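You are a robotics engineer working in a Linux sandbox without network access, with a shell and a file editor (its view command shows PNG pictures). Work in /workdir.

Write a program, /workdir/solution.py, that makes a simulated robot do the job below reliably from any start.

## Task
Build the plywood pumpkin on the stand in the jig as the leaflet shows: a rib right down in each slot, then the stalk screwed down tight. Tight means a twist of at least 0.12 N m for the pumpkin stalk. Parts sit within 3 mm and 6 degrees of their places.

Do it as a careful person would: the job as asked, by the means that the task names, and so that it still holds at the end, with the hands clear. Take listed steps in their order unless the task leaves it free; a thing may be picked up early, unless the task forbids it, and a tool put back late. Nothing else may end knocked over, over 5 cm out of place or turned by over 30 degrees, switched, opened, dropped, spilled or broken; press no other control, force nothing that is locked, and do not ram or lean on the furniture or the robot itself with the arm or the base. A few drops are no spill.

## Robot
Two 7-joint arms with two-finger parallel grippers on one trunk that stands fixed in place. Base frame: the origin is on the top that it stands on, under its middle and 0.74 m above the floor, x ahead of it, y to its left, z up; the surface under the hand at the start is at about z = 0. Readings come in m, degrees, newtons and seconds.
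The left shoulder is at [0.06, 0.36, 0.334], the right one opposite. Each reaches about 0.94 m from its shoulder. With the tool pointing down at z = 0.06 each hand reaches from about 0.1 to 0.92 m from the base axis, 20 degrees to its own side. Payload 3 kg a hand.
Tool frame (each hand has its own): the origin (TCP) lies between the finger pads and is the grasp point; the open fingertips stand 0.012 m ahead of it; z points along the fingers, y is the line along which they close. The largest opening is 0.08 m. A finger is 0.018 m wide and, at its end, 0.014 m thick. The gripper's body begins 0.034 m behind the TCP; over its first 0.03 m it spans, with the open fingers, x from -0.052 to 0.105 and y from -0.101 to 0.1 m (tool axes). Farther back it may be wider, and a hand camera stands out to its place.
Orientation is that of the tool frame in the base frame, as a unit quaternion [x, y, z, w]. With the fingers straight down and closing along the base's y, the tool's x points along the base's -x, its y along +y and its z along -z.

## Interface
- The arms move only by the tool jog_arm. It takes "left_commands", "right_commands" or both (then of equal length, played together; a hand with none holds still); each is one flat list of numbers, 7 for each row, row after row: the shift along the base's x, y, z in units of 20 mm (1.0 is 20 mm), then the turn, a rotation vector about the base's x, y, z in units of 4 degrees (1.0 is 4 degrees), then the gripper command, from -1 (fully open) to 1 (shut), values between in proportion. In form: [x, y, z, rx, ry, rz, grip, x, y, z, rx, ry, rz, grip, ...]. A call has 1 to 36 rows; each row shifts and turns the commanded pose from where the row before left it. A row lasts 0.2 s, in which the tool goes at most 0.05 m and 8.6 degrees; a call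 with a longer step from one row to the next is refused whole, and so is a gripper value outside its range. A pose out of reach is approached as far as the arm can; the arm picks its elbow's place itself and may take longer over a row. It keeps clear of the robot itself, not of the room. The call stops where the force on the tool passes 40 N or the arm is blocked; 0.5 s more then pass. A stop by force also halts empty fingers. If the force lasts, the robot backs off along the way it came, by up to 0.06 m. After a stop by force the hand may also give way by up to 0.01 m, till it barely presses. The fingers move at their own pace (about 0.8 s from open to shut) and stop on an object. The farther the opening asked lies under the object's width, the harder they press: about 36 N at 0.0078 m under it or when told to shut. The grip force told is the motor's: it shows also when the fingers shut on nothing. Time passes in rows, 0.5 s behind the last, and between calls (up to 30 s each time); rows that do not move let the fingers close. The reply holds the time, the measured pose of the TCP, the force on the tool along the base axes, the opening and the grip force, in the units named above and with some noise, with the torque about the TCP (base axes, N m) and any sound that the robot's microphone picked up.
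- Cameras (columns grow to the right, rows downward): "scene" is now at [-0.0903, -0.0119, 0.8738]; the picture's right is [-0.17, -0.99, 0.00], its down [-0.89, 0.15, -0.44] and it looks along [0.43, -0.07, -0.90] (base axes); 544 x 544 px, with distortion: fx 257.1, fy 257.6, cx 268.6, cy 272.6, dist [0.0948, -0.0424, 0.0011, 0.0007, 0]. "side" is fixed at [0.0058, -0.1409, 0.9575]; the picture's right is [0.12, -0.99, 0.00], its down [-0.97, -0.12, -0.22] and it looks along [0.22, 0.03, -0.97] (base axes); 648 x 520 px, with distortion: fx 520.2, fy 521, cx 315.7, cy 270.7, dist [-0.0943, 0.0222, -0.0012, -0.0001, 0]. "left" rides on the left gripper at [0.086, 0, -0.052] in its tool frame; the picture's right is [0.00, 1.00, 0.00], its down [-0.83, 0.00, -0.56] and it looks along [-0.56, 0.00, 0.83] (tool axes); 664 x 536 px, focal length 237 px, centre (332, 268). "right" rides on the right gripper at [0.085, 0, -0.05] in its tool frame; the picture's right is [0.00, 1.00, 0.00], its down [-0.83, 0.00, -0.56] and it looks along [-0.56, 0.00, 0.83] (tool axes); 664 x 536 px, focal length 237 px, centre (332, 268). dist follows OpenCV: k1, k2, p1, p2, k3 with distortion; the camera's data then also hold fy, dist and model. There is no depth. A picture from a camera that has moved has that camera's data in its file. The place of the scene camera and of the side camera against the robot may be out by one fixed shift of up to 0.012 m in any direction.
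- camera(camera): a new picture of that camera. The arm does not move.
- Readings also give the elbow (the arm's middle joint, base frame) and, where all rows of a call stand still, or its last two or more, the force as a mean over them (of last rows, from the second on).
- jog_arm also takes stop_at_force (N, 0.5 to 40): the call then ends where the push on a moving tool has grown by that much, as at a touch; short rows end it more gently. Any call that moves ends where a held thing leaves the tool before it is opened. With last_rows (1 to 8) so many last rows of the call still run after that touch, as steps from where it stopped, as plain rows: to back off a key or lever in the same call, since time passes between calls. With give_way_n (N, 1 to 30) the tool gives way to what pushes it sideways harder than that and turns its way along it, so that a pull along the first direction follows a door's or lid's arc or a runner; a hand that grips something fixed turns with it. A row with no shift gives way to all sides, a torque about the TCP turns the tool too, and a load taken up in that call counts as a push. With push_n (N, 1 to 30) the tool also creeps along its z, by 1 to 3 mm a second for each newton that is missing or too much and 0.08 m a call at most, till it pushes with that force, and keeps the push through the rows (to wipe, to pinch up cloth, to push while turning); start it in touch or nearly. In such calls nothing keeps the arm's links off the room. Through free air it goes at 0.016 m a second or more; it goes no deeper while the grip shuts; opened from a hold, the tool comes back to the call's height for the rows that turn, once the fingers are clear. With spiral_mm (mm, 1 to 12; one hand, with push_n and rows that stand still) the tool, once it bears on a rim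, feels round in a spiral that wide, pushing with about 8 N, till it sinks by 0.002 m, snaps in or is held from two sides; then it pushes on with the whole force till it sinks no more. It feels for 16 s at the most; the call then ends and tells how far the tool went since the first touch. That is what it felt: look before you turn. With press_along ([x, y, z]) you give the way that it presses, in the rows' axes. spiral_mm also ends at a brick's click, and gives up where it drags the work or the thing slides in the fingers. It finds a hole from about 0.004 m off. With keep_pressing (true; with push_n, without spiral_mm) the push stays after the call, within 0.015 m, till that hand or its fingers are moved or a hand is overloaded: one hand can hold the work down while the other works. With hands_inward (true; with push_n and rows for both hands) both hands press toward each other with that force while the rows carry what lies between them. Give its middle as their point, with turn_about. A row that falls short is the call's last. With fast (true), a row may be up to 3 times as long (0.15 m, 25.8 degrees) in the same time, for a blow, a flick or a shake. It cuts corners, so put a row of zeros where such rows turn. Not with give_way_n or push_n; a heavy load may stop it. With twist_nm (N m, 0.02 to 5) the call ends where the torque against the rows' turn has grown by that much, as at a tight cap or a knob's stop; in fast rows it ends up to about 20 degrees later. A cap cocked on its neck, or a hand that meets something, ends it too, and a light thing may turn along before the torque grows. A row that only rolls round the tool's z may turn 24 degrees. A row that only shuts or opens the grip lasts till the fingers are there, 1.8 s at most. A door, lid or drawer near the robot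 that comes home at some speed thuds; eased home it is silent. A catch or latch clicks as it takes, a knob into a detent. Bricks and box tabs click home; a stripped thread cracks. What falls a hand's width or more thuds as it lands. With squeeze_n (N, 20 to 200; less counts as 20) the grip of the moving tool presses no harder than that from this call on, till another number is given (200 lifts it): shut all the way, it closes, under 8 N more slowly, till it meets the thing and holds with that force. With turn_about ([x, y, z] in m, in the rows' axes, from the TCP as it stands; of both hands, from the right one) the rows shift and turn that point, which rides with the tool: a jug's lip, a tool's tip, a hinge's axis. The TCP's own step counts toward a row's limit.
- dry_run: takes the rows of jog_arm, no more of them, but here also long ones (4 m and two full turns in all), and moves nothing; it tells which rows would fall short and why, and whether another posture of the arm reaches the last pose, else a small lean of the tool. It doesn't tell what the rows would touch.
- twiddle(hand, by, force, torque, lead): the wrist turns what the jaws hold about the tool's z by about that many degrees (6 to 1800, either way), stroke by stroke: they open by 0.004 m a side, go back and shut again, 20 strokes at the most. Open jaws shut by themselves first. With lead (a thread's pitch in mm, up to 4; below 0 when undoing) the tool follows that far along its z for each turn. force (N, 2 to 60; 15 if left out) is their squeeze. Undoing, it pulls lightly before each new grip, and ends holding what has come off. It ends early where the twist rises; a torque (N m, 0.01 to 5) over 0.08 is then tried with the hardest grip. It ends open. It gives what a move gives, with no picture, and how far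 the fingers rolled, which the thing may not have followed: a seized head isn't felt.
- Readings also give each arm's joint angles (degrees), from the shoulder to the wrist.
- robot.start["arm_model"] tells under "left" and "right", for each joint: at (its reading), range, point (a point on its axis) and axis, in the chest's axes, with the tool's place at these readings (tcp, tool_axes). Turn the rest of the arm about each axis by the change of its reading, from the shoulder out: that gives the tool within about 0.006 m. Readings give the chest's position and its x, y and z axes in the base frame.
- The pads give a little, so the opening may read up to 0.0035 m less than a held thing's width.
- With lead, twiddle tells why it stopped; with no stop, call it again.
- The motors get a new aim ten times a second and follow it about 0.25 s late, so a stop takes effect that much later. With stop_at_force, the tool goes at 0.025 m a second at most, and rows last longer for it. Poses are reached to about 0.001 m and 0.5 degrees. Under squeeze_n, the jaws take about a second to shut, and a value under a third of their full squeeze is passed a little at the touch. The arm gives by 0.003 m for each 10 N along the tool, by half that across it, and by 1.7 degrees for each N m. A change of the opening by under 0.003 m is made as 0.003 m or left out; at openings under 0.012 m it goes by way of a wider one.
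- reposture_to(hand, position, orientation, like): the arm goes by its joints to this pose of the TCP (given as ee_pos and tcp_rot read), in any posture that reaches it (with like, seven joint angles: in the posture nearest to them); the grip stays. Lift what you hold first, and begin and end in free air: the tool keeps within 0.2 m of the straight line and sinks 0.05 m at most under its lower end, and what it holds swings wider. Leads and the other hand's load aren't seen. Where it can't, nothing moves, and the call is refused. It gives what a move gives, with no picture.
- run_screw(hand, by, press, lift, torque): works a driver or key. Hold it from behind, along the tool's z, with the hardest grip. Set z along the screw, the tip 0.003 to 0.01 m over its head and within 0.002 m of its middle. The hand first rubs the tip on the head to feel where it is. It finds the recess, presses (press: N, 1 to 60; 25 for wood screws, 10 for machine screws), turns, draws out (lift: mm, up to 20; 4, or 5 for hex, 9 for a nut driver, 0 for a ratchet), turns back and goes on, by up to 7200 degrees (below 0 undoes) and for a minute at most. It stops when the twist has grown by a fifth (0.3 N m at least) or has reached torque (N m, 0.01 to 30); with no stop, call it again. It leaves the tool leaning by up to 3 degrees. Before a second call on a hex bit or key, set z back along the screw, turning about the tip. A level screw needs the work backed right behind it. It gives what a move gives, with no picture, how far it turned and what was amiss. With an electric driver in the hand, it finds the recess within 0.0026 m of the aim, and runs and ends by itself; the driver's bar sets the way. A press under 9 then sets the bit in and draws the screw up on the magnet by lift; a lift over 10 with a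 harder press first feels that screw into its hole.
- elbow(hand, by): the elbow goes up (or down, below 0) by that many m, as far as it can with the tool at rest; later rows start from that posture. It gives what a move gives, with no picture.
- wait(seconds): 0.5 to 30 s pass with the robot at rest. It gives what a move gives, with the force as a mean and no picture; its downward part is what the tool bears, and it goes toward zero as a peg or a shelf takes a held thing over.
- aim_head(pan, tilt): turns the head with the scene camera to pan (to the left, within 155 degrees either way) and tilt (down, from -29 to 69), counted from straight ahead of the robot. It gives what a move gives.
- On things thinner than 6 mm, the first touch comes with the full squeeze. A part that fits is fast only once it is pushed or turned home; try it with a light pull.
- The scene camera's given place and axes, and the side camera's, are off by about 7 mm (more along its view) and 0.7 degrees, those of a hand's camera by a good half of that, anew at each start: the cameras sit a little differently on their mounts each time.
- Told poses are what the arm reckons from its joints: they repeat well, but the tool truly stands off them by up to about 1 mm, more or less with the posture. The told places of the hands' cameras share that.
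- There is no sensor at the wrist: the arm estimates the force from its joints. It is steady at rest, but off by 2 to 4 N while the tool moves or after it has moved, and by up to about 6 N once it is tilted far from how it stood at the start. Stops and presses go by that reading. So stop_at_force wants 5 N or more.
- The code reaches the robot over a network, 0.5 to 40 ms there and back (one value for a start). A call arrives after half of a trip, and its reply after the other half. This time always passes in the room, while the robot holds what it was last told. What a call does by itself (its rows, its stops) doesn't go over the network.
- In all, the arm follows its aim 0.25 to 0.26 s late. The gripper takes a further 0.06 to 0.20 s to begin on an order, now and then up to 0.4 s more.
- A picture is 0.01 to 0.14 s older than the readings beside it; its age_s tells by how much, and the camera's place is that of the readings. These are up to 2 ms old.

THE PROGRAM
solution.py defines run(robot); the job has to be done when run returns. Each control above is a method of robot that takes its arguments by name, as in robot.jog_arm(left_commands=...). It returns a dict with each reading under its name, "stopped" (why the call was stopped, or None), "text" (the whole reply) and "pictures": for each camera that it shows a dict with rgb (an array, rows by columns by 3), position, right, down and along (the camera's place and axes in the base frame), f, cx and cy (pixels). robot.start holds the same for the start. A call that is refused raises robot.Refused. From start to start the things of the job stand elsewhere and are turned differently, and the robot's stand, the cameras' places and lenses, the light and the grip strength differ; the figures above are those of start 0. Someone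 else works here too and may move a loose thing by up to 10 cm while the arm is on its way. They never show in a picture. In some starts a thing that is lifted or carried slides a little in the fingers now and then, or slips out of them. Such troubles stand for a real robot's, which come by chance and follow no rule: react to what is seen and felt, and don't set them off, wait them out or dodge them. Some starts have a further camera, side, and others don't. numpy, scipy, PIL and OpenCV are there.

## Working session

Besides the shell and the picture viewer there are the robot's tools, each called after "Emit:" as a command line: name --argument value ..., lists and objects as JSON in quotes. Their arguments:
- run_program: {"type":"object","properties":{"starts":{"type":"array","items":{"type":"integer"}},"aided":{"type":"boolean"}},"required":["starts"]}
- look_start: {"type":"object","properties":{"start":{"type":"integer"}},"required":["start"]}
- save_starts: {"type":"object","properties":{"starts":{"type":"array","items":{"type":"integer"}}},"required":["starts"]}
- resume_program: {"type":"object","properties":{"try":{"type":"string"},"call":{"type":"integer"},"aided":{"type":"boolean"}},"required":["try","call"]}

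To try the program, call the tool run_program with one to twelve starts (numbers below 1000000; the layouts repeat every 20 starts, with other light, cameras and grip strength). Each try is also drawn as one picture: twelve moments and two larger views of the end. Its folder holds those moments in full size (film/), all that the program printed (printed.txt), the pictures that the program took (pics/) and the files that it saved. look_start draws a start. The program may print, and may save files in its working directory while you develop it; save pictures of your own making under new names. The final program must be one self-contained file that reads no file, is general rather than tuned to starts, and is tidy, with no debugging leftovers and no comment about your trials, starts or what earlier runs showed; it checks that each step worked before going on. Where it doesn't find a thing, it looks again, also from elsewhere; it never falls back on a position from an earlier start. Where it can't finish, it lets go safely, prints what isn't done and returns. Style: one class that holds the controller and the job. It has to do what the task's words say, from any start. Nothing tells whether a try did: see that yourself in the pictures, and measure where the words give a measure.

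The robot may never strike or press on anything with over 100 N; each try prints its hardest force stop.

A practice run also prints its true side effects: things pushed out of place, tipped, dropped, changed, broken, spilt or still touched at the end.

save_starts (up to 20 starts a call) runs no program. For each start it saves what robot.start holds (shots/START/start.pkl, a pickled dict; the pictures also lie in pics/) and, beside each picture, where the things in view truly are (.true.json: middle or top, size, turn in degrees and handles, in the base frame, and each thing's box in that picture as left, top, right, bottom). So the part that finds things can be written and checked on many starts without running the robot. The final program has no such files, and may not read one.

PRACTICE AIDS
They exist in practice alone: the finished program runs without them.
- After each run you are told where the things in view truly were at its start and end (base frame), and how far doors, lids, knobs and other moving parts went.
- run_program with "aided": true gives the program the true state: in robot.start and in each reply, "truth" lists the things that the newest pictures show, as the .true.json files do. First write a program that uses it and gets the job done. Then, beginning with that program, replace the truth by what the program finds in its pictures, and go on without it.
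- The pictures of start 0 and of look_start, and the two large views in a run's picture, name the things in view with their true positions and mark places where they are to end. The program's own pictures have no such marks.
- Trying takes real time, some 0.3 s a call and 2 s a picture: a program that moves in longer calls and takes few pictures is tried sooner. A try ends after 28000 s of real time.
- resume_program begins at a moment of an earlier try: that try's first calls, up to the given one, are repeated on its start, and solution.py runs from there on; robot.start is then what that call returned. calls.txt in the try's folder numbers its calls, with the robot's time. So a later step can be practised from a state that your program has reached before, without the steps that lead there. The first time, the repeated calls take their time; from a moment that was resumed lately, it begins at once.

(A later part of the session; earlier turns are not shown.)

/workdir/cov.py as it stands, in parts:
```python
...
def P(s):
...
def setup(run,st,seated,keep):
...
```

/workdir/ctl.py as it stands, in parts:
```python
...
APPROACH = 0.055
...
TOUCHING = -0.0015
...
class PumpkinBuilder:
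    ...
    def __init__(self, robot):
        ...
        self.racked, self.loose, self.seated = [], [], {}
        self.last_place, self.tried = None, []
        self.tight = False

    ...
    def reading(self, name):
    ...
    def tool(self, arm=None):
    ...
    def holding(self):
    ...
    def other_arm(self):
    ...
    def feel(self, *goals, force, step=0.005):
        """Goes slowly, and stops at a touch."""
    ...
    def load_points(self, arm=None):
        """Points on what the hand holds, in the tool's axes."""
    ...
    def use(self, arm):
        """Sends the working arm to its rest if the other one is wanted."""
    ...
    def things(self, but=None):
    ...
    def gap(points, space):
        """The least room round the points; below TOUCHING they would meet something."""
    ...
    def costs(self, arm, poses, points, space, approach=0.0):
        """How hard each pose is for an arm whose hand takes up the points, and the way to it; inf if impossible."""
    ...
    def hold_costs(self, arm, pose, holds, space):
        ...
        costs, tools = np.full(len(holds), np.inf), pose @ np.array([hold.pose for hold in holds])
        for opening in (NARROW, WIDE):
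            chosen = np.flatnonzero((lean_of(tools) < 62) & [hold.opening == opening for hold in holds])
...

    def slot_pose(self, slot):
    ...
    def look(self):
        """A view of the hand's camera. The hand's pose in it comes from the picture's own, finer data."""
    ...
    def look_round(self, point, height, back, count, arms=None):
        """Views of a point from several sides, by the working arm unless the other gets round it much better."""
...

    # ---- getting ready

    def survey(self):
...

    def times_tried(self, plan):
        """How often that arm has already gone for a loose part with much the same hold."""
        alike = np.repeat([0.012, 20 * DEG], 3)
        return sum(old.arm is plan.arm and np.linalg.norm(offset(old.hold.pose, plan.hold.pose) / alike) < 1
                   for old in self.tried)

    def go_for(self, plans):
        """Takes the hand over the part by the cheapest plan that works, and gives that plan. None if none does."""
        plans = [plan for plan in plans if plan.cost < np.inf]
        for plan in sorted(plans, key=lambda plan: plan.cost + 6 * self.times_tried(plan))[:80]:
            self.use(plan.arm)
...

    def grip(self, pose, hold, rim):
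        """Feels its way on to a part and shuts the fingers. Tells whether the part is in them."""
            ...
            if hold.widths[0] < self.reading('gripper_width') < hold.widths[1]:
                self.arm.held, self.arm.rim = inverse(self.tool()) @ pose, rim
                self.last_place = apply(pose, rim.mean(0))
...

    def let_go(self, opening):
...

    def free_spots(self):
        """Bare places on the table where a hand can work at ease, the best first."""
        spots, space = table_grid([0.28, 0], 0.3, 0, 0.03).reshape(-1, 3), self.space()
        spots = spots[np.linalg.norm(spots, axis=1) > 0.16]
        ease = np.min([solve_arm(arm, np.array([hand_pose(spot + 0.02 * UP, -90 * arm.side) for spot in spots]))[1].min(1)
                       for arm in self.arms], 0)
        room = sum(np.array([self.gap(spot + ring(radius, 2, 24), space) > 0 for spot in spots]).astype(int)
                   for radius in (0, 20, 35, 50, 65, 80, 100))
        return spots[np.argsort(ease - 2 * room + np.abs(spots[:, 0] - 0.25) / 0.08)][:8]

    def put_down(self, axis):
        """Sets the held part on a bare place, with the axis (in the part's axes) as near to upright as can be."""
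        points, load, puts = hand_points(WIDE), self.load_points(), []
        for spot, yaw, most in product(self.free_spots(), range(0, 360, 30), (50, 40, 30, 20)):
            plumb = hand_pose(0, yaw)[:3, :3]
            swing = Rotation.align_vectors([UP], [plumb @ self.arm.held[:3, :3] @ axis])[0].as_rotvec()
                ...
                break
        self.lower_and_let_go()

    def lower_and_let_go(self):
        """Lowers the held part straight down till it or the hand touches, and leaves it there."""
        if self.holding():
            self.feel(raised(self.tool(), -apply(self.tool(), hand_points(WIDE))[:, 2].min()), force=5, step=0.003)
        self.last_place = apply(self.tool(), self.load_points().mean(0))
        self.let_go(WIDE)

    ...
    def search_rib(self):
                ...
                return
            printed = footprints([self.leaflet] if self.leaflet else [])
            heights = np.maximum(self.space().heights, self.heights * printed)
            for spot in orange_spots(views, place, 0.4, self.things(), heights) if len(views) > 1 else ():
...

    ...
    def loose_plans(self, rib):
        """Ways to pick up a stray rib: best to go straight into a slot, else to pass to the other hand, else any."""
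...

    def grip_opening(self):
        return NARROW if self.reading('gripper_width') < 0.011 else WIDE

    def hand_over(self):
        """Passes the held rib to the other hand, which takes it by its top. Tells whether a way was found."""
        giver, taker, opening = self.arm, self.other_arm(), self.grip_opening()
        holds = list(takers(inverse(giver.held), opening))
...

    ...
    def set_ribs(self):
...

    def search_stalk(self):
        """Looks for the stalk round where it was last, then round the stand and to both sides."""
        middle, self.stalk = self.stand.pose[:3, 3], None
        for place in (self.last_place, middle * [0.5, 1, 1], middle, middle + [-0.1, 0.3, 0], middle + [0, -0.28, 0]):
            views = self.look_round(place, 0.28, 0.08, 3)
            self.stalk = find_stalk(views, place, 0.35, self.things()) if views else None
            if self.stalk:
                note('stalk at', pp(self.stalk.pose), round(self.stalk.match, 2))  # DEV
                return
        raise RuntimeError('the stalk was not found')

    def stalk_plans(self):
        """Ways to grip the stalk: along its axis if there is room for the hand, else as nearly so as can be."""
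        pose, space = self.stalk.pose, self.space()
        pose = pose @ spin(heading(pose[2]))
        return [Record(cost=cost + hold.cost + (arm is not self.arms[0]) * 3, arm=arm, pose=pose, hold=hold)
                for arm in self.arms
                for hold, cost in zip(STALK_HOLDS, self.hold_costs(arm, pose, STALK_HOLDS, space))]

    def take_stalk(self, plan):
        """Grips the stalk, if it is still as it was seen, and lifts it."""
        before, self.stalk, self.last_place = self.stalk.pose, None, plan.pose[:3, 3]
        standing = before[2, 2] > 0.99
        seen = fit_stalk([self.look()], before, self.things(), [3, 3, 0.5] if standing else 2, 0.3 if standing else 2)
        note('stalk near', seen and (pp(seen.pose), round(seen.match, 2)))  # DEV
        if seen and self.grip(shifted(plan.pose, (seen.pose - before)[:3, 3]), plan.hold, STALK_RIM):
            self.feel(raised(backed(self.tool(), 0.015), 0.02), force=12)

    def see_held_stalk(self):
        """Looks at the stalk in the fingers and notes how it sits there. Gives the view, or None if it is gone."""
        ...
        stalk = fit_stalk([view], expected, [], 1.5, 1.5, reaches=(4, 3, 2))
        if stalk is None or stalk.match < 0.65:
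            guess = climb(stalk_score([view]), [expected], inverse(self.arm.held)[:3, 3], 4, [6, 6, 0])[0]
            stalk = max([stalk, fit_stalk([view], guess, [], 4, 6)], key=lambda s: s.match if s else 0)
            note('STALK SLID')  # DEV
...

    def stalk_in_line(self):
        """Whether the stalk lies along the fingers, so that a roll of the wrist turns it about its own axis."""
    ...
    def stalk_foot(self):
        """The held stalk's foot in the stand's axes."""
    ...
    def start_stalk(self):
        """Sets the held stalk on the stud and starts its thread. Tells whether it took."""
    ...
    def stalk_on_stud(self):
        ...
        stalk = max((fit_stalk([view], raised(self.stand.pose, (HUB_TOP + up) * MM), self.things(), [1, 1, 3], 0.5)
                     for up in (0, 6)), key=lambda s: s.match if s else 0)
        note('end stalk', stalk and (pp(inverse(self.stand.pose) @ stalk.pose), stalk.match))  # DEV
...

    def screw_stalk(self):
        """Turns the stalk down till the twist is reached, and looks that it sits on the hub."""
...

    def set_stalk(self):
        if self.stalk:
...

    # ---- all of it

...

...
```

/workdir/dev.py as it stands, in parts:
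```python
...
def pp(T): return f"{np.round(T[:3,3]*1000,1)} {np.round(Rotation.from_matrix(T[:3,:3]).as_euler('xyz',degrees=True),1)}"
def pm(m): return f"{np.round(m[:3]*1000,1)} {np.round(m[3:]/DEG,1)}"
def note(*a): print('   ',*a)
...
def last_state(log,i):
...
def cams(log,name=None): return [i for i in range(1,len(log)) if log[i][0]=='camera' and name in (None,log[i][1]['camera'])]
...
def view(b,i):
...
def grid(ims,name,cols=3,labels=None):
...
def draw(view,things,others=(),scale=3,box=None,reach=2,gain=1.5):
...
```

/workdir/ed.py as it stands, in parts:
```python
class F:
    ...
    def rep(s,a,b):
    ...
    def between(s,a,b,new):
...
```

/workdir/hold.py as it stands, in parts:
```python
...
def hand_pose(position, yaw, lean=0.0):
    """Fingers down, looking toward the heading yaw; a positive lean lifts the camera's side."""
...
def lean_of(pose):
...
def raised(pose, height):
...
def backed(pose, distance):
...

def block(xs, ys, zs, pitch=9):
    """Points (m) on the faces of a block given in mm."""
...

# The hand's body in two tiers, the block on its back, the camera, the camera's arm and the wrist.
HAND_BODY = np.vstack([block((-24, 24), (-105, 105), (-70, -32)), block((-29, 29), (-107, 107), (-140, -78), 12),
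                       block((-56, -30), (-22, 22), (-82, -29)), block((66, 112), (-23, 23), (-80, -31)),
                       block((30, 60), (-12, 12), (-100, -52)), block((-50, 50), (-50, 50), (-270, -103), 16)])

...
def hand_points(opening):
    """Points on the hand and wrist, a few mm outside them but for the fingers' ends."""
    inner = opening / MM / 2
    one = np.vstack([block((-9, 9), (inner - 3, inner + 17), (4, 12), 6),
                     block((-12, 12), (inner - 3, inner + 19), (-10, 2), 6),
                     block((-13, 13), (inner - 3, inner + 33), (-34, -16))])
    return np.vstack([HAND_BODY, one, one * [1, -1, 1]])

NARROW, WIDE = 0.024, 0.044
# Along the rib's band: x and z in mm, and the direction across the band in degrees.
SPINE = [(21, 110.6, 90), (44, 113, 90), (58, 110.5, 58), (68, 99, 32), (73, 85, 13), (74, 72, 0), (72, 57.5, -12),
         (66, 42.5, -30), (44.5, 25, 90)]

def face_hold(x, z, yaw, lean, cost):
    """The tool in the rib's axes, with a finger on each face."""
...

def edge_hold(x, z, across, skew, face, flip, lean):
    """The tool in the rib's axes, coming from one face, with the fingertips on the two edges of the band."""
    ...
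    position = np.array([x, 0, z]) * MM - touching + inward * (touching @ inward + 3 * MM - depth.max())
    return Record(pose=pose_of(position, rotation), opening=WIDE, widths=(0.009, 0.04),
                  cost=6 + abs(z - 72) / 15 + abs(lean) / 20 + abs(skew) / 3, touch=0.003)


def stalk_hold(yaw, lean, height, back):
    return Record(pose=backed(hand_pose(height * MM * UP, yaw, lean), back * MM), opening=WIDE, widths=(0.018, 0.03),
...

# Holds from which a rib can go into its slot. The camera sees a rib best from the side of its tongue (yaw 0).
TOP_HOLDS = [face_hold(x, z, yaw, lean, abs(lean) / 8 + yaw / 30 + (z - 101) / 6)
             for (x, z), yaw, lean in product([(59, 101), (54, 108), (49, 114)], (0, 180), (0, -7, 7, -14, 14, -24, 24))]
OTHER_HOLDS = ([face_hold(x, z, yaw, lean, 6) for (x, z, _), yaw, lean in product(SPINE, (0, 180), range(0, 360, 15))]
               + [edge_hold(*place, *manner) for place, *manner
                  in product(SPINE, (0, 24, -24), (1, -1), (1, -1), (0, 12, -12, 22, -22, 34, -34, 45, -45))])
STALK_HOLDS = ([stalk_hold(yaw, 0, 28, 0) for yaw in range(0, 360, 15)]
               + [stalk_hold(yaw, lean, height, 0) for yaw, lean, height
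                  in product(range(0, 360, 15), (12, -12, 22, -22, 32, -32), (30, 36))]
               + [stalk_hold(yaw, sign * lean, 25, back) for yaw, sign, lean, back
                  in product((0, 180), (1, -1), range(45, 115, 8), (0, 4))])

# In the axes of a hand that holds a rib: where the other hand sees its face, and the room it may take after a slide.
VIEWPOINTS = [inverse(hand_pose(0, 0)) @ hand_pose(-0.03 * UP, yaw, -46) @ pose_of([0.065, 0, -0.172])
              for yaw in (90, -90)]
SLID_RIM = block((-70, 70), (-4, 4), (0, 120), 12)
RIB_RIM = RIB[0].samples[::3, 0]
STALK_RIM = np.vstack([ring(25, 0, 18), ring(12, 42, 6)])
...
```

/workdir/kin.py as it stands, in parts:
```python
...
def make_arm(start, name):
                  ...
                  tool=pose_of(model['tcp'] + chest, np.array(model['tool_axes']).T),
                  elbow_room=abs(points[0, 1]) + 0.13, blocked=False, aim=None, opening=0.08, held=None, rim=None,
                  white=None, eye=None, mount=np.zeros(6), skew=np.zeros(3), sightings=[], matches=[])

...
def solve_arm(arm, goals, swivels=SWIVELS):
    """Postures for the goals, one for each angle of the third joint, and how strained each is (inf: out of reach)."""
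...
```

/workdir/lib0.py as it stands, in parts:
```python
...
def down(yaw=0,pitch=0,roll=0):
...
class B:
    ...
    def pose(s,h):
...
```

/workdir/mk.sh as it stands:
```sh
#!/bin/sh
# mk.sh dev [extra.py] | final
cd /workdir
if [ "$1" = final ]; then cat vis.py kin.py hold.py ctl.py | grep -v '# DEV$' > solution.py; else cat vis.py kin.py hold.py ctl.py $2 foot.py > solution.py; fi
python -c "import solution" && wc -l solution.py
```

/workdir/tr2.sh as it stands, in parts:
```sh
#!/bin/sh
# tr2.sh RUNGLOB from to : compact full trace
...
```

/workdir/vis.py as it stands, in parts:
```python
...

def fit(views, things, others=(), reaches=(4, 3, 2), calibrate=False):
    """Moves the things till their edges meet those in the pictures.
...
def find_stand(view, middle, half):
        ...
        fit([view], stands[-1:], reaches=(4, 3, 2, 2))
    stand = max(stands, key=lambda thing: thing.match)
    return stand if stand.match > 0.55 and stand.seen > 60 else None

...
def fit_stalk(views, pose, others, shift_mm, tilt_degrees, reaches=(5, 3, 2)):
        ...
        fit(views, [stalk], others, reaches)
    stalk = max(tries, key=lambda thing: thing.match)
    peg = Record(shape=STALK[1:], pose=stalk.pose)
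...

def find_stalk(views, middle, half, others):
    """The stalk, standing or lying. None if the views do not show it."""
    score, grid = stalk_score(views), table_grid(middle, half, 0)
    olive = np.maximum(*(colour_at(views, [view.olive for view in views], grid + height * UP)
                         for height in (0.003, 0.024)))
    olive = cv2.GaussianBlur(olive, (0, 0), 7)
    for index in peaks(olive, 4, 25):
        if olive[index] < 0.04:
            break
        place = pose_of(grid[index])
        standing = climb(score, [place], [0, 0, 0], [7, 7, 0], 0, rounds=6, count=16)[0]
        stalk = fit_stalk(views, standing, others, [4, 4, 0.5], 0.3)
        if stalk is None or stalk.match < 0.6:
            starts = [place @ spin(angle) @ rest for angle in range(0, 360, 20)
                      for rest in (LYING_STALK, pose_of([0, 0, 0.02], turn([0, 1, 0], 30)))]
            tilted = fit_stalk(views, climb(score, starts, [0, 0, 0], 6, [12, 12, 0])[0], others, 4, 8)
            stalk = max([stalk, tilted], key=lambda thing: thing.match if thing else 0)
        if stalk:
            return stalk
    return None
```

View /workdir/v/a.png

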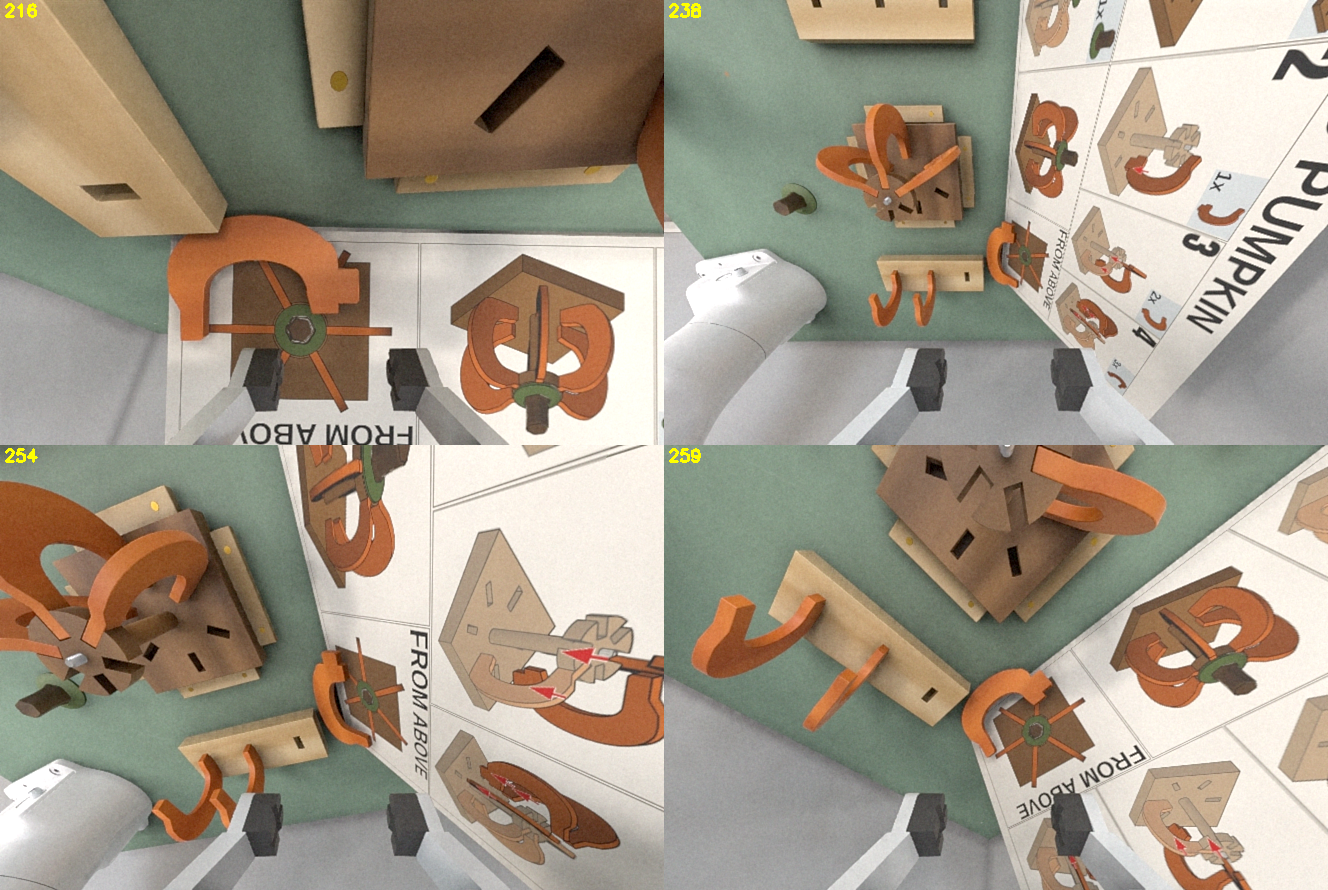

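```bash
cd /workdir && cat > why.py <<'E'
from cov import *
from collections import Counter
def why(b,pose,holds,but=None):
    space=b.space(but); C=Counter()
    for arm in b.arms:
        for h in holds:
            T=pose@h.pose
            if lean_of(T)>=62: continue
            pts=hand_points(h.opening); W=apply(T,pts)
            r=[]
            if (W[:,2]-height_at(space.heights,W)).min()<TOUCHING: r.append('table' if W[:,2].min()<TOUCHING else 'heights')
            for t in space.things:
                if clearance(W,[t],0.005)<TOUCHING:
                    k=np.array([clearance(W[i:i+1],[t],0.005) for i in range(0)])
                    body=clearance(W[:len(HAND_BODY)],[t],0.005)<TOUCHING
                    nm='leaflet' if t is b.leaflet else 'stand' if t is b.stand else 'self' if t in b.loose else 'racked' if any(t is x for x in b.racked) else 'fix' if any(t is x for x in b.fixtures) else 'seated'
                    r.append(nm+('B' if body else 'F'))
            if not r:
                if not np.isfinite(solve_arm(arm,T[None])[1]).any(): r.append('ik')
                elif not np.isfinite(b.costs(arm,[T],pts,space,0))[0]: r.append('links/elbow')
                elif not np.isfinite(b.costs(arm,[T],pts,space,APPROACH))[0]: r.append('approach')
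                else: r.append('OK')
            C[arm.name+' '+','.join(sorted(set(r)))]+=1
    for k,v in C.most_common(24): print(v,k)
if __name__=='__main__':
    b,L=setup('025','67',[30,90,150],lambda r:r.pose[1,3]<-0.2 and r.pose[0,3]<0.4)
    for i in cams(L):
        if 175<i<=259: view(b,i)
    rib=Record(shape=RIB,pose=P('[ 535.7 -193.5 56.4] [ -82.6 43.4 -177.6]')); b.loose=[rib]
    print(pp(b.leaflet.pose)); why(b,rib.pose,TOP_HOLDS+OTHER_HOLDS)
    b,L=setup('025','65',[30],lambda r:abs(r.pose[0,3]-0.365)>0.02 or r.pose[1,3]<-0.2)
    T=P('[ 365.1 -101.1 52.4] [-0.5 55.9 89.4]')@face_hold(59,101,0,7,0).pose
    fine=block((-24, 24), (-105, 105), (-70, -32),2)
    for back in (0,.02,.045): print([np.round(clearance(apply(backed(T,back),p),b.racked)*1000,1) for p in (hand_points(NARROW),fine)])
E
python why.py 2>&1 | grep -v "^    "
```

```text
[ 490.8 -112.9    0.7] [-0.1 -0.  -5.1]
Traceback (most recent call last):
  File "/workdir/why.py", line 30, in <module>
  File "/workdir/why.py", line 16, in why
ValueError: operands could not be broadcast together with shapes (562,4,3) (0,4,3) 
```

```bash
cd /workdir && sed -i "s/'self' if t in b.loose/'self' if any(t is x for x in b.loose)/" why.py && python why.py 2>&1 | grep -v "^    "
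```

```text
[ 490.8 -112.9    0.7] [-0.1 -0.  -5.1]
54 left fixB,leafletF,rackedB,table
54 right fixB,leafletF,rackedB,table
51 left leafletB,selfB,table
51 right leafletB,selfB,table
46 left leafletB
46 right leafletB
36 left leafletB,table
36 left fixB,leafletF,rackedB,selfF,table
36 right leafletB,table
36 right fixB,leafletF,rackedB,selfF,table
28 left fixB,leafletB,seatedB,standB,table
28 right fixB,leafletB,seatedB,standB,table
26 left fixB,leafletF,rackedB,standB,table
26 right fixB,leafletF,rackedB,standB,table
19 left fixB,leafletB,rackedB,table
19 right fixB,leafletB,rackedB,table
17 left leafletB,selfF
17 left fixB,leafletF,rackedB,selfF,standB,table
17 right leafletB,selfF
17 right fixB,leafletF,rackedB,selfF,standB,table
11 left fixB,leafletB,selfB,table
11 left fixB,leafletF,rackedB,selfF
11 right fixB,leafletB,selfB,table
11 right fixB,leafletF,rackedB,selfF
[-1.4, -3.5]
[-1.4, -3.5]
[-1.2, -2.3]
```

```bash
cd /workdir && cat > t1.py <<'E'
from why import *
b,L=setup('025','67',[30,90,150],lambda r:r.pose[1,3]<-0.2 and r.pose[0,3]<0.4)
for i in cams(L):
    if 175<i<=259: view(b,i)
rib=Record(shape=RIB,pose=P('[ 535.7 -193.5 56.4] [ -82.6 43.4 -177.6]')); b.loose=[rib]
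print(rib.pose.round(2)); space=b.space()
for place in (SPINE[0],SPINE[1],SPINE[-1]):
  for skew in (0,12,-12):
    for face in (1,-1):
      for flip in (1,-1):
        for lean in (0,12,-12,22,-22):
            h=edge_hold(*place,skew,face,flip,lean); T=rib.pose@h.pose
            if lean_of(T)>62 or T[2,0]<-0.2: continue
            W=apply(T,hand_points(WIDE)); n=len(HAND_BODY)
            if skew==0 or lean==0: print(place,skew,flip,lean,round(lean_of(T)),'leafB %.1f leafF %.1f self %.1f other %.1f h %.1f'%tuple(1000*x for x in (clearance(W[:n],[b.leaflet]),clearance(W[n:],[b.leaflet]),clearance(W,[rib]),clearance(W,[t for t in space.things if t is not rib and t is not b.leaflet]),(W[:,2]-height_at(space.heights,W)).min())), np.isfinite(b.costs(b.arms[0],[T],hand_points(WIDE)[:1],space))[0])
E
python t1.py 2>&1 | grep -v "^    "
```

```text
[[-0.73  0.69 -0.05  0.54]
 [-0.03 -0.1  -0.99 -0.19]
 [-0.69 -0.72  0.09  0.06]
 [ 0.    0.    0.    1.  ]]
(21, 110.6, 90) 0 1 0 44 leafB -1.2 leafF -12.4 self 9.7 other 10.4 h 39.2 True
(21, 110.6, 90) 0 1 12 56 leafB 20.0 leafF -9.3 self 9.2 other -1.6 h 27.6 True
(21, 110.6, 90) 0 1 -12 32 leafB -22.8 leafF -12.0 self 10.0 other 20.0 h 42.0 True
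(21, 110.6, 90) 0 1 -22 22 leafB -40.9 leafF -11.5 self 9.8 other 20.0 h 43.3 True
(21, 110.6, 90) 12 1 0 44 leafB -1.9 leafF -11.2 self 8.8 other 10.9 h 35.1 True
(21, 110.6, 90) -12 1 0 44 leafB -1.8 leafF -14.8 self 5.1 other 4.2 h 39.8 True
(44, 113, 90) 0 1 0 44 leafB 1.1 leafF -6.2 self 1.6 other -2.9 h 23.6 True
(44, 113, 90) 0 1 12 56 leafB 20.0 leafF -3.0 self 1.8 other -7.5 h 12.0 False
(44, 113, 90) 0 1 -12 32 leafB -16.3 leafF -5.6 self 0.7 other 10.5 h 26.5 True
(44, 113, 90) 0 1 -22 22 leafB -34.6 leafF -5.0 self -0.2 other 19.2 h 27.7 True
(44, 113, 90) 12 1 0 44 leafB 0.6 leafF -4.9 self -2.8 other -3.0 h 19.6 True
(44, 113, 90) -12 1 0 44 leafB 0.6 leafF -8.3 self 4.0 other -2.6 h 24.3 True
(44.5, 25, 90) 0 1 0 44 leafB 0.3 leafF -6.8 self -2.1 other -4.8 h 15.0 True
(44.5, 25, 90) 0 1 12 56 leafB 20.0 leafF -3.7 self -1.4 other -5.5 h 3.4 True
(44.5, 25, 90) 0 1 -12 32 leafB -17.0 leafF -6.3 self -3.0 other -2.3 h 17.9 True
(44.5, 25, 90) 0 1 -22 22 leafB -35.3 leafF -5.8 self -1.1 other 3.5 h 19.2 True
(44.5, 25, 90) 12 1 0 44 leafB -0.1 leafF -8.3 self 1.8 other -3.1 h 11.0 True
(44.5, 25, 90) -12 1 0 44 leafB -0.1 leafF -9.1 self -3.0 other -2.8 h 15.7 True
```

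```bash
cd /workdir && cat >> t1.py <<'E'
print('rib-leaflet',clearance(apply(rib.pose,RIB_RIM),[b.leaflet]), 'low',apply(rib.pose,RIB_RIM)[:,2].min())
print([t for t in L[1][2].get('truth',[]) if 'leaf' in t['name']] or [t for t in b.robot.start['truth'] if 'leaf' in t['name']])
for i in range(220,262):
    for t in L[i][2].get('truth',[]):
        if 'rib' in t['name'] and t['centre'][0]>0.45: print(i,t['centre'],t['foot_top_z'],t['yaw'],t['tilt']); break
c=apply(b.leaflet.pose,LEAFLET[0].corners.reshape(-1,3)); print(c.round(4), b.leaflet.match)
ims=[draw(view(b,i),[b.leaflet,rib],scale=640,reach=4) for i in (238,259)]
grid(ims,'a',2)
E
python t1.py 2>&1 | grep -v "^    " | sed -n '/rib-leaf/,$p' | awk '!s[$2 $3 $4]++' | cut -c1-400
```

```text
rib-leaflet -0.012933722697198391 low 4.496464326836369e-05
[{'name': 'pumpkin leaflet', 'centre': [0.587, -0.122, 0.133], 'size': [0.42, 0.193, 0.265], 'yaw': -95.0, 'tilt': 0, 'foot_top_z': [0.0, 0.265]}]
220 [0.497, -0.261, 0.029] [-0.005, 0.064] -177.0 85
[[ 0.4755 -0.3224  0.0029]
 [ 0.6249 -0.3355  0.2628]
 [ 0.6624  0.0828  0.2623]
 [ 0.513   0.0959  0.0025]
 [ 0.4721 -0.3221  0.0049]
 [ 0.6215 -0.3352  0.2648]
 [ 0.6589  0.0832  0.2643]
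 [ 0.5095  0.0962  0.0045]] 0.9116065686983187
```

View /workdir/v/a.png

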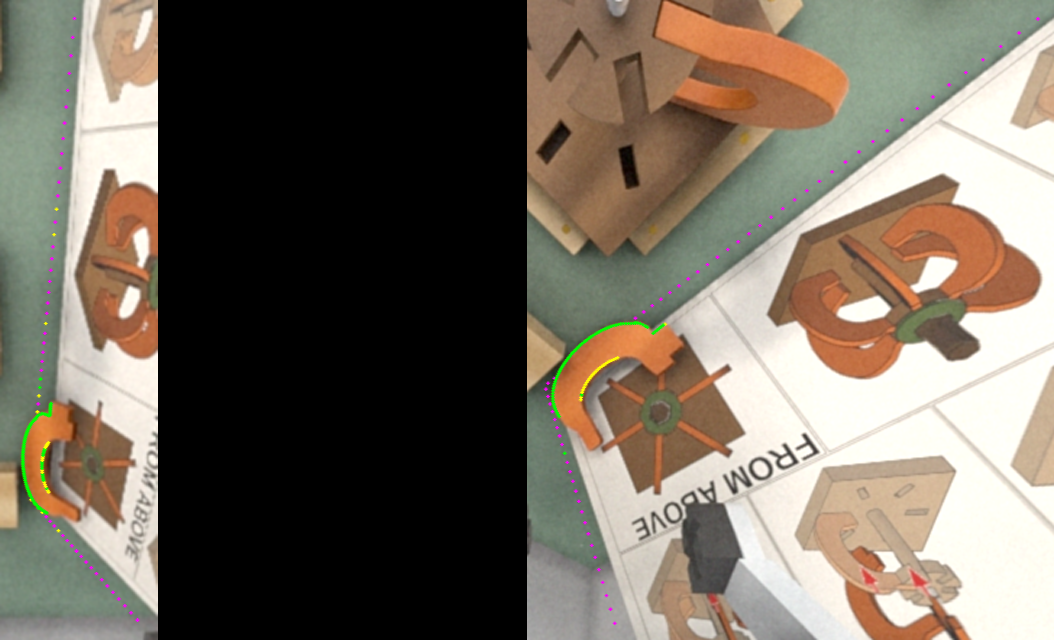

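```bash
cd /workdir && cat > t1.py <<'E'
from why import *
b,L=setup('025','67',[30,90,150],lambda r:r.pose[1,3]<-0.2 and r.pose[0,3]<0.4)
old=b.leaflet.pose
for grp in ((178,183,188,193),(216,),(228,233,238,243)):
    V=[view(b,i) for i in grp]
    lf=make_thing(LEAFLET,old,[8,8,0.3],[0.1,0.1,3]); fit(V,[lf],b.things(b.leaflet),reaches=(12,8,6,4,3,2)); print(grp,pm(offset(old,lf.pose)),lf.match)
b.leaflet=lf
for i in (248,254,259): view(b,i)
rib=Record(shape=RIB,pose=P('[ 535.7 -193.5 56.4] [ -82.6 43.4 -177.6]')); b.loose=[rib]
print('rib-leaflet',clearance(apply(rib.pose,RIB_RIM),[b.leaflet]))
b.state=last_state(L,259); pl=b.loose_plans(rib); print(len(pl))
E
python t1.py 2>&1 | grep -v "^    [^l]";  W=200 ./tr2.sh 025_start67 213 223
```

```text
(178, 183, 188, 193) [-0.4  0.   0.1] [ 0.  0. -0.] 0.7372221272078793
(216,) [ 0.2 -1.   0. ] [-0.  0.  0.] 0.7454545454545455
(228, 233, 238, 243) [11.  -3.3  0.1] [ 0.  -0.1  2.4] 0.7146223749279574
rib-leaflet -0.001797986205671339
    loose plans 2 [37.5 39.2]
2
213 repl [ 462.9 -216.1 203.1] w8 F[0.4, 0.2, 1.5]  
215 jogl [ 462.9 -215.8 95.5] w441 F[1.0, -0.6, -0.4] 
 plan left 23.4 hold [ 43.3 -12. 25. ] [-90. 0. -34.] 0.044 lean 24 [59.1, 40.0, -3.1, 100.7, -37.0, 28.2, 83.8]
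 pre ('[ 0.8 -2.5 0.1] [-1.3 -0.5 0.1]', 0.87)
217 jogl [ 462.7 -215.7 95.1] w441 F[1.4, -0.7, -0.9] 
218 jogl [ 481.3 -219.6 49.5] w441 F[-2.1, 0.2, 0.7] [saf] 
219 jogl [ 483.4 -220.1 43.2] w441 F[-0.6, -0.5, 2.0] [saf] 
220 jogl [ 484.3 -219.5 42.9] w F[1.0, -0.3, -0.4] | rib [ -8 -40 20] z[-0.005, 0.064] y-177.0 t85
221 jogl [ 484.3 -219.5 42.9] w445 F[1.0, -0.3, -0.3] 
 NOGRIP [ 0.1 -0.2 2.8] [0.1 0. 0.2]
222 jogl [ 460.2 -217.1 95.3] w445 F[0.5, -2.1, -0.2] [saf] 
```

```bash
cd /workdir && mkdir -p keep/026 && cp vis.py kin.py hold.py ctl.py keep/026/
python - <<'E'
from ed import F
h=F('hold.py')
h.between('def block(','# The hand\'s body in two tiers','''def block(xs, ys, zs, pitch=3.2):
    """Points (m) all along the edges of a block given in mm and in slanted rows on its faces, so no rib fits between."""
    axes = [np.linspace(low, high, int((high - low) / pitch) + 2) for low, high in (xs, ys, zs)]
    index = np.indices([len(axis) for axis in axes]).reshape(3, -1).T
    faces = ((index == 0) | (index == index.max(0))).sum(1)
    index = index[(faces > 1) | ((faces == 1) & (index @ [1, 3, 4] % 11 == 0))]
    return np.stack([axis[column] for axis, column in zip(axes, index.T)], 1) * MM


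''')
h.rep("block((-29, 29), (-107, 107), (-140, -78), 12)","block((-29, 29), (-107, 107), (-140, -78), 4.5)")
h.rep("block((-50, 50), (-50, 50), (-270, -103), 16)","block((-50, 50), (-50, 50), (-270, -103), 7)")
h.rep("(4, 12), 6),","(4, 12)),")
h.rep("(-10, 2), 6),","(-10, 2), 4),")
h.rep("(-34, -16))])","(-34, -16), 4)])")
h.rep("SLID_RIM = block((-70, 70), (-4, 4), (0, 120), 12)","SLID_RIM = block((-70, 70), (-4, 4), (0, 120), 5)")
E
grep -n "def " ed.py; python -c "
from dev import *
print(len(HAND_BODY),len(hand_points(0.024)))"; cd keep/026; python -c "
exec(''.join(open(n+'.py').read() for n in ('vis','kin','hold')))
print(len(HAND_BODY),len(hand_points(0.024)))"; cat ../../ed.py
```

```text
2:    def __init__(s,n): s.n=n; s.s=open(n).read()
3:    def rep(s,a,b):
5:    def between(s,a,b,new):
2332 2828
1912 2396
class F:
    def __init__(s,n): s.n=n; s.s=open(n).read()
    def rep(s,a,b):
        assert s.s.count(a)==1,(s.s.count(a),a); s.s=s.s.replace(a,b); open(s.n,'w').write(s.s)
    def between(s,a,b,new):
        i=s.s.index(a); j=s.s.index(b,i); s.s=s.s[:i]+new+s.s[j:]; open(s.n,'w').write(s.s)
```

```bash
cd /workdir && python - <<'E'
from ed import F
h=F('hold.py')
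h.between('NARROW, WIDE = 0.024','def face_hold','''OPENINGS = NARROW, MEDIUM, WIDE, WIDEST = 0.024, 0.036, 0.044, 0.062
# Along the rib's band: x and z in mm, the direction across the band in degrees, and its width in mm.
SPINE = [(21, 110.6, 90, 13), (44, 113, 90, 23), (58, 110.5, 58, 27), (68, 99, 32, 27), (73, 85, 13, 27),
         (74, 72, 0, 27), (72, 57.5, -12, 27), (66, 42.5, -30, 27), (44.5, 25, 90, 31), (44.5, 11, 0, 20)]


''')
h.rep("def edge_hold(x, z, across, skew, face, flip, lean):","def edge_hold(x, z, across, width, skew, face, flip, lean):")
h.rep('''    return Record(pose=pose_of(position, rotation), opening=WIDE, widths=(0.009, 0.04),
''','''    opening = next(opening for opening in OPENINGS if opening / MM > min(width + abs(skew) / 2 + 8, 43))
    return Record(pose=pose_of(position, rotation), opening=opening, widths=(0.009, 0.04),
''')
h.between('def stalk_hold(','# Holds from which','''def stalk_hold(yaw, lean, height, back, opening, cost=0):
    """The tool in the stalk's axes, with the fingers on its peg or, lower down, on the rim of its disc."""
    return Record(pose=backed(hand_pose(height * MM * UP, yaw, lean), back * MM), opening=opening, touch=0,
                  widths=(0.018, 0.03) if height > 3 else (0.042, 0.056),
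                  cost=cost + (lean != 0) * 10 + abs(lean) / 8 + abs(height - 28) / 6 + back / 4)


''')
h.rep("for (x, z, _), yaw, lean in product(SPINE, (0, 180), range(0, 360, 15))]","for (x, z, *_), yaw, lean in product(SPINE, (0, 180), range(0, 360, 15))]")
h.between("STALK_HOLDS = (","# In the axes of a hand that holds",'''STALK_HOLDS = ([stalk_hold(yaw, 0, 28, 0, WIDE) for yaw in range(0, 360, 15)]
               + [stalk_hold(yaw, lean, height, 0, WIDE) for yaw, lean, height
                  in product(range(0, 360, 15), (12, -12, 22, -22, 32, -32), (30, 36))]
               + [stalk_hold(yaw + roll, sign * lean, *place, abs(roll) / 6) for yaw, roll, sign, lean, place
                  in product((0, 180), (0, 18, -18, 36, -36), (1, -1), range(45, 140, 8),
                             [(25, 0, MEDIUM), (25, 5, MEDIUM), (34, 5, MEDIUM), (1.4, 8, WIDEST)])])

''')
k=F('kin.py')
k.rep("aim=None, opening=0.08, held=None, rim=None,\n                  white=None,","aim=None, opening=0.08, held=None, rim=None,\n                  gape=WIDE, white=None,")
v=F('vis.py')
i=v.s.index('def find_stalk(')
v.s=v.s[:i]+'''def find_stalk(views, middle, half, others):
    """The stalk, standing or lying, on the table or on top of something. None if the views do not show it."""
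    score, stalks = stalk_score(views), [None]
    for level in (0, 0.02, 0.12, 0.05, 0.085):
        grid = table_grid(middle, half, level)
        olive = np.maximum(*(colour_at(views, [view.olive for view in views], grid + height * UP)
                             for height in (0.003, 0.024)))
        olive = cv2.GaussianBlur(olive, (0, 0), 7)
        for place in (pose_of(grid[index]) for index in peaks(olive, 3, 25) if olive[index] > 0.04):
            standing = climb(score, [place], [0, 0, 0], [7, 7, 4 * (level > 0)], 0, rounds=6, count=16)[0]
            stalks.append(fit_stalk(views, standing, others, [4, 4, 4 if level else 0.5], 2 if level else 0.3))
            if match_of(stalks[-1]) < 0.7:
                starts = [place @ spin(angle) @ rest for angle in range(0, 360, 20)
                          for rest in (LYING_STALK, pose_of([0, 0, 0.02], turn([0, 1, 0], 30)))]
                stalks += [fit_stalk(views, pose, others, 4, 8)
                           for pose in climb(score, starts, [0, 0, 0], 6, [12, 12, 0])[:2]]
            if max(map(match_of, stalks)) >= 0.7:
                return max(stalks, key=match_of)
    return max(stalks, key=match_of)
'''
open('vis.py','w').write(v.s)
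v.rep('''def fit(views, things,''','''def match_of(thing):
    return thing.match if thing else 0.0


def fit(views, things,''')
v.rep("key=lambda thing: thing.match)\n    return stand if","key=match_of)\n    return stand if")
v.rep("stalk = max(tries, key=lambda thing: thing.match)","stalk = max(tries, key=match_of)")
c=F('ctl.py')
c.rep("for opening in (NARROW, WIDE):","for opening in OPENINGS:")
c.rep("self.last_place, self.tried = None, []","self.last_place, self.tried, self.spots_used = None, [], []")
c.between("    def times_tried","    def go_for",'''    def times_tried(self, plan):
        """About how often that arm has already gone for a loose part with such a hold."""
        alike = np.repeat([0.02, 35 * DEG], 3)
        return sum(np.exp(-np.sum((offset(old.hold.pose, plan.hold.pose) / alike) ** 2))
                   for old in self.tried if old.arm is plan.arm)

''')
c.rep("plan.cost + 6 * self.times_tried(plan)","plan.cost + 10 * self.times_tried(plan)")
c.rep("self.arm.held, self.arm.rim = inverse(self.tool()) @ pose, rim","self.arm.held, self.arm.rim, self.arm.gape = inverse(self.tool()) @ pose, rim, hold.opening")
c.between("    def free_spots","    def put_down",'''    def free_spots(self):
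        """Bare places on the table where a hand can work at ease, the best first; those used before rank lower."""
        spots, space = table_grid([0.28, 0], 0.3, 0, 0.03).reshape(-1, 3), self.space()
        spots = spots[cKDTree(np.array(self.columns) * [1, 1, 0]).query(spots)[0] > 0.195]
        room = np.cumprod([[self.gap(spot + ring(radius, 2, 24), space) > 0 for spot in spots]
                           for radius in (10, 25, 35, 50, 65, 80, 100)], 0).sum(0)
        merit = room - np.abs(spots[:, 0] - 0.25) / 0.16
        for used in self.spots_used:
            merit -= 3 * (np.linalg.norm((spots - used)[:, :2], axis=1) < 0.05)
        best = np.argsort(-merit)[:40]
        poses = [hand_pose(spot + 0.02 * UP, yaw) for spot in spots[best] for yaw in range(0, 360, 30)]
        ease = [self.costs(arm, poses, hand_points(WIDE), space).reshape(len(best), -1) < 4 for arm in self.arms]
        return spots[best[np.argsort(-merit[best] - 7 * np.mean(ease, 2).max(0))[:8]]]

''')
c.rep("points, load, puts = hand_points(WIDE), self.load_points(), []","points, load, puts = hand_points(max(WIDE, self.arm.gape)), self.load_points(), []")
c.rep('''                break
        self.lower_and_let_go()
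''','''                break
        self.lower_and_let_go()
        self.spots_used.append(self.last_place)
''')
c.rep('''        self.last_place = apply(self.tool(), self.load_points().mean(0))
        self.let_go(WIDE)''','''        self.last_place = apply(self.tool(), self.load_points().mean(0))
        self.let_go(max(WIDE, self.arm.gape))''')
c.rep('''    def grip_opening(self):
        return NARROW if self.reading('gripper_width') < 0.011 else WIDE

''','')
c.rep("self.other_arm(), self.grip_opening()","self.other_arm(), self.arm.gape")
c.rep('''    # ---- getting ready
''','''    def follow_leaflet(self, views):
        """Brings the leaflet, which slides at a touch, up to date."""
        if self.leaflet:
            leaflet = make_thing(LEAFLET, self.leaflet.pose, [8, 8, 0.3], [0.1, 0.1, 3])
            fit(views, [leaflet], self.things(but=self.leaflet), reaches=(12, 8, 6, 4, 3, 2))
            note('leaflet', pm(offset(self.leaflet.pose, leaflet.pose)), round(leaflet.match, 2))  # DEV
            if leaflet.match > 0.55:
                self.leaflet = leaflet

    # ---- getting ready
''')
c.rep('''                return
            printed =''','''                return
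            self.follow_leaflet(views)
            printed =''')
c.between("    def search_stalk","    def stalk_plans",'''    def search_stalk(self):
        """Looks for the stalk round where it was last, then round the stand and to both sides; closely if in doubt."""
        middle, self.stalk = self.stand.pose[:3, 3], None
        for place in (self.last_place, middle * [0.5, 1, 1], middle, middle + [-0.1, 0.3, 0], middle + [0, -0.28, 0]):
            views = self.look_round(place, 0.28, 0.08, 3)
            stalk = find_stalk(views, place, 0.35, self.things()) if views else None
            if stalk and stalk.match < 0.8:
                spot = stalk.pose[:3, 3]
                near = self.look_round(spot, 0.17 + spot[2] / 2, 0.05, 3)
                stalk = max(stalk, find_stalk((near + views)[:3], spot, 0.06, self.things()), key=match_of)
            if stalk:
                note('stalk at', pp(stalk.pose), round(stalk.match, 2))  # DEV
                self.stalk = stalk
                return
        raise RuntimeError('the stalk was not found')

''')
c.between("    def take_stalk","    def see_held_stalk",'''    def take_stalk(self, plan):
        """Grips the stalk, if it is still as it was seen. Tells whether it is in the fingers."""
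        before, self.stalk, self.last_place = self.stalk.pose, None, plan.pose[:3, 3]
        standing = before[2, 2] > 0.99
        seen = fit_stalk([self.look()], before, self.things(), [3, 3, 0.5] if standing else 2, 0.3 if standing else 2)
        note('stalk near', seen and (pp(seen.pose), round(seen.match, 2)))  # DEV
        return seen and self.grip(shifted(plan.pose, (seen.pose - before)[:3, 3]), plan.hold, STALK_RIM)

''')
c.rep("stalk = max([stalk, fit_stalk([view], guess, [], 4, 6)], key=lambda s: s.match if s else 0)","stalk = max(stalk, fit_stalk([view], guess, [], 4, 6), key=match_of)")
c.rep("if stalk is None or stalk.match < 0.65:","if match_of(stalk) < 0.65:")
c.rep("for up in (0, 6)), key=lambda s: s.match if s else 0)","for up in (0, 6)), key=match_of)")
c.between("    def set_stalk","    # ---- all of it",'''    def bring_stalk(self):
        """Takes the gripped stalk to the stud, unless it is on it. Tells whether it is ready to be screwed down."""
        foot = self.stalk_foot()
        if self.stalk_in_line() and np.linalg.norm(foot[:2]) < 2.5 * MM and foot[2] < 0.125:
            return True
        self.feel(raised(backed(self.tool(), 0.015), 0.02), force=12)
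        return bool(self.see_held_stalk()) and self.stalk_in_line() and self.start_stalk()

    def set_stalk(self):
        if self.stalk:
            self.last_place = self.stalk.pose[:3, 3]
        self.use(self.arms[0])
        fell = False
        for _ in range(12):
            self.search_stalk()
            if fell and np.linalg.norm((self.stalk.pose - self.stand.pose)[:2, 3]) > 0.1:
                fell = False
                self.set_ribs()
            plan = self.go_for(self.stalk_plans())
            if plan is None:
                raise RuntimeError('the stalk cannot be gripped where it lies')
            self.tried.append(plan)
            if self.take_stalk(plan) and self.bring_stalk():
                self.screw_stalk()
                if self.tight:
                    return
            elif self.holding():
                self.put_down(UP)
            if self.arm.held is not None:
                self.last_place, fell = self.tool()[:3, 3], True
                note('LOST stalk', np.round(self.last_place, 3))  # DEV
                self.let_go(WIDE)
        raise RuntimeError('the stalk would not go on')

''')
E
cat > t1.py <<'E'
from why import *
print(len(OTHER_HOLDS),len(STALK_HOLDS),Counter(h.opening for h in OTHER_HOLDS))
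b,L=setup('025','65',[30],lambda r:abs(r.pose[0,3]-0.365)>0.02 or r.pose[1,3]<-0.2)
T=P('[ 365.1 -101.1 52.4] [-0.5 55.9 89.4]')@face_hold(59,101,0,7,0).pose
print(clearance(apply(T,hand_points(NARROW)),b.racked))
c=cams(L); print(c[-14:])
b.racked=[]
for s in SLOT_HEADINGS: b.seated[int(s)]=Record(shape=SLOTTED_RIB,pose=b.slot_pose(s))
b.stalk=None
V=[view(b,i) for i in c[-3:]]
t=time.time(); s=find_stalk(V,np.array([0.3,-0.2,0]),0.35,b.things()); print(pp(s.pose),s.match,time.time()-t)
print([t for t in last_state(L,len(L)-1)['truth'] if 'stalk' in t['name']])
grid([draw(v,[s],scale=400) for v in V],'a',3)
b.stalk=s; t=time.time(); pl=[p for p in b.stalk_plans() if p.cost<np.inf]; print(len(pl),time.time()-t)
for p in sorted(pl,key=lambda p:p.cost)[:5]: print(p.arm.name,round(p.cost,1),pp(p.hold.pose),p.hold.opening,lean_of(p.pose@p.hold.pose))
for st in ('68','79','60'):
    b,L=setup('026',st,[int(s) for s in SLOT_HEADINGS],lambda r:False); b.stalk=None
    t=time.time(); print(st,b.free_spots()[:,:2].round(2).tolist(),time.time()-t)
E
python t1.py 2>&1 | grep -v "^    " | cut -c1-300
```

```text
1560 1272 Counter({0.044: 684, 0.024: 516, 0.036: 360})
-0.0037537778841955907
[954, 956, 961, 967, 972, 977, 982, 987, 992, 999, 1005, 1017, 1022, 1027]
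[ 225.  -330.9   23.9] [123.2  53.8 171.6] 0.8246288512917075 0.8442087173461914
[{'name': 'pumpkin stalk', 'centre': [0.237, -0.314, 0.018], 'size': [0.05, 0.05, 0.042], 'yaw': -74.0, 'tilt': 109, 'foot_top_z': [-0.02, 0.056]}]
28 0.95890212059021
left 28.9 [ 7.8 -0.   3.2] [180.  77.  -0.] 0.062 31.86845275181743
left 30.3 [ 7.6 -2.5  2.1] [180. -85. 162.] 0.062 29.733729708193838
left 33.4 [7.6 2.5 1. ] [ -0. -87.  18.] 0.062 23.70292930108889
left 34.3 [ 7.5  2.4 -0.1] [ -0. -79.  18.] 0.062 19.06958791141914
left 34.3 [ 7.6 -2.5  1. ] [  0. -87. -18.] 0.062 23.702929301088922
68 [[0.16, 0.15], [0.19, 0.15], [0.19, 0.12], [0.43, 0.18], [0.13, 0.15], [0.16, 0.18], [0.19, 0.18], [0.49, 0.18]] 2.899339437484741
79 [[0.19, 0.12], [0.19, -0.09], [0.19, 0.09], [0.16, -0.15], [0.22, 0.09], [0.16, -0.18], [0.55, 0.09], [0.55, 0.12]] 2.7563672065734863
60 [[0.19, 0.15], [0.16, 0.15], [0.22, 0.15], [0.19, 0.12], [0.16, 0.18], [0.19, 0.18], [0.22, 0.12], [0.19, 0.09]] 2.458279848098755
```

View /workdir/v/a.png

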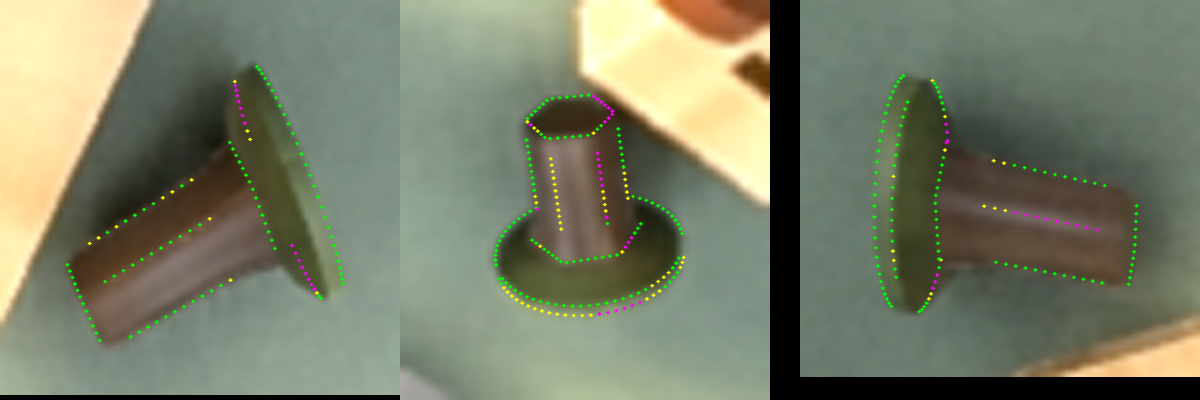

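```bash
cd /workdir && ./mk.sh dev drop.py
```

```text
2059 solution.py
```

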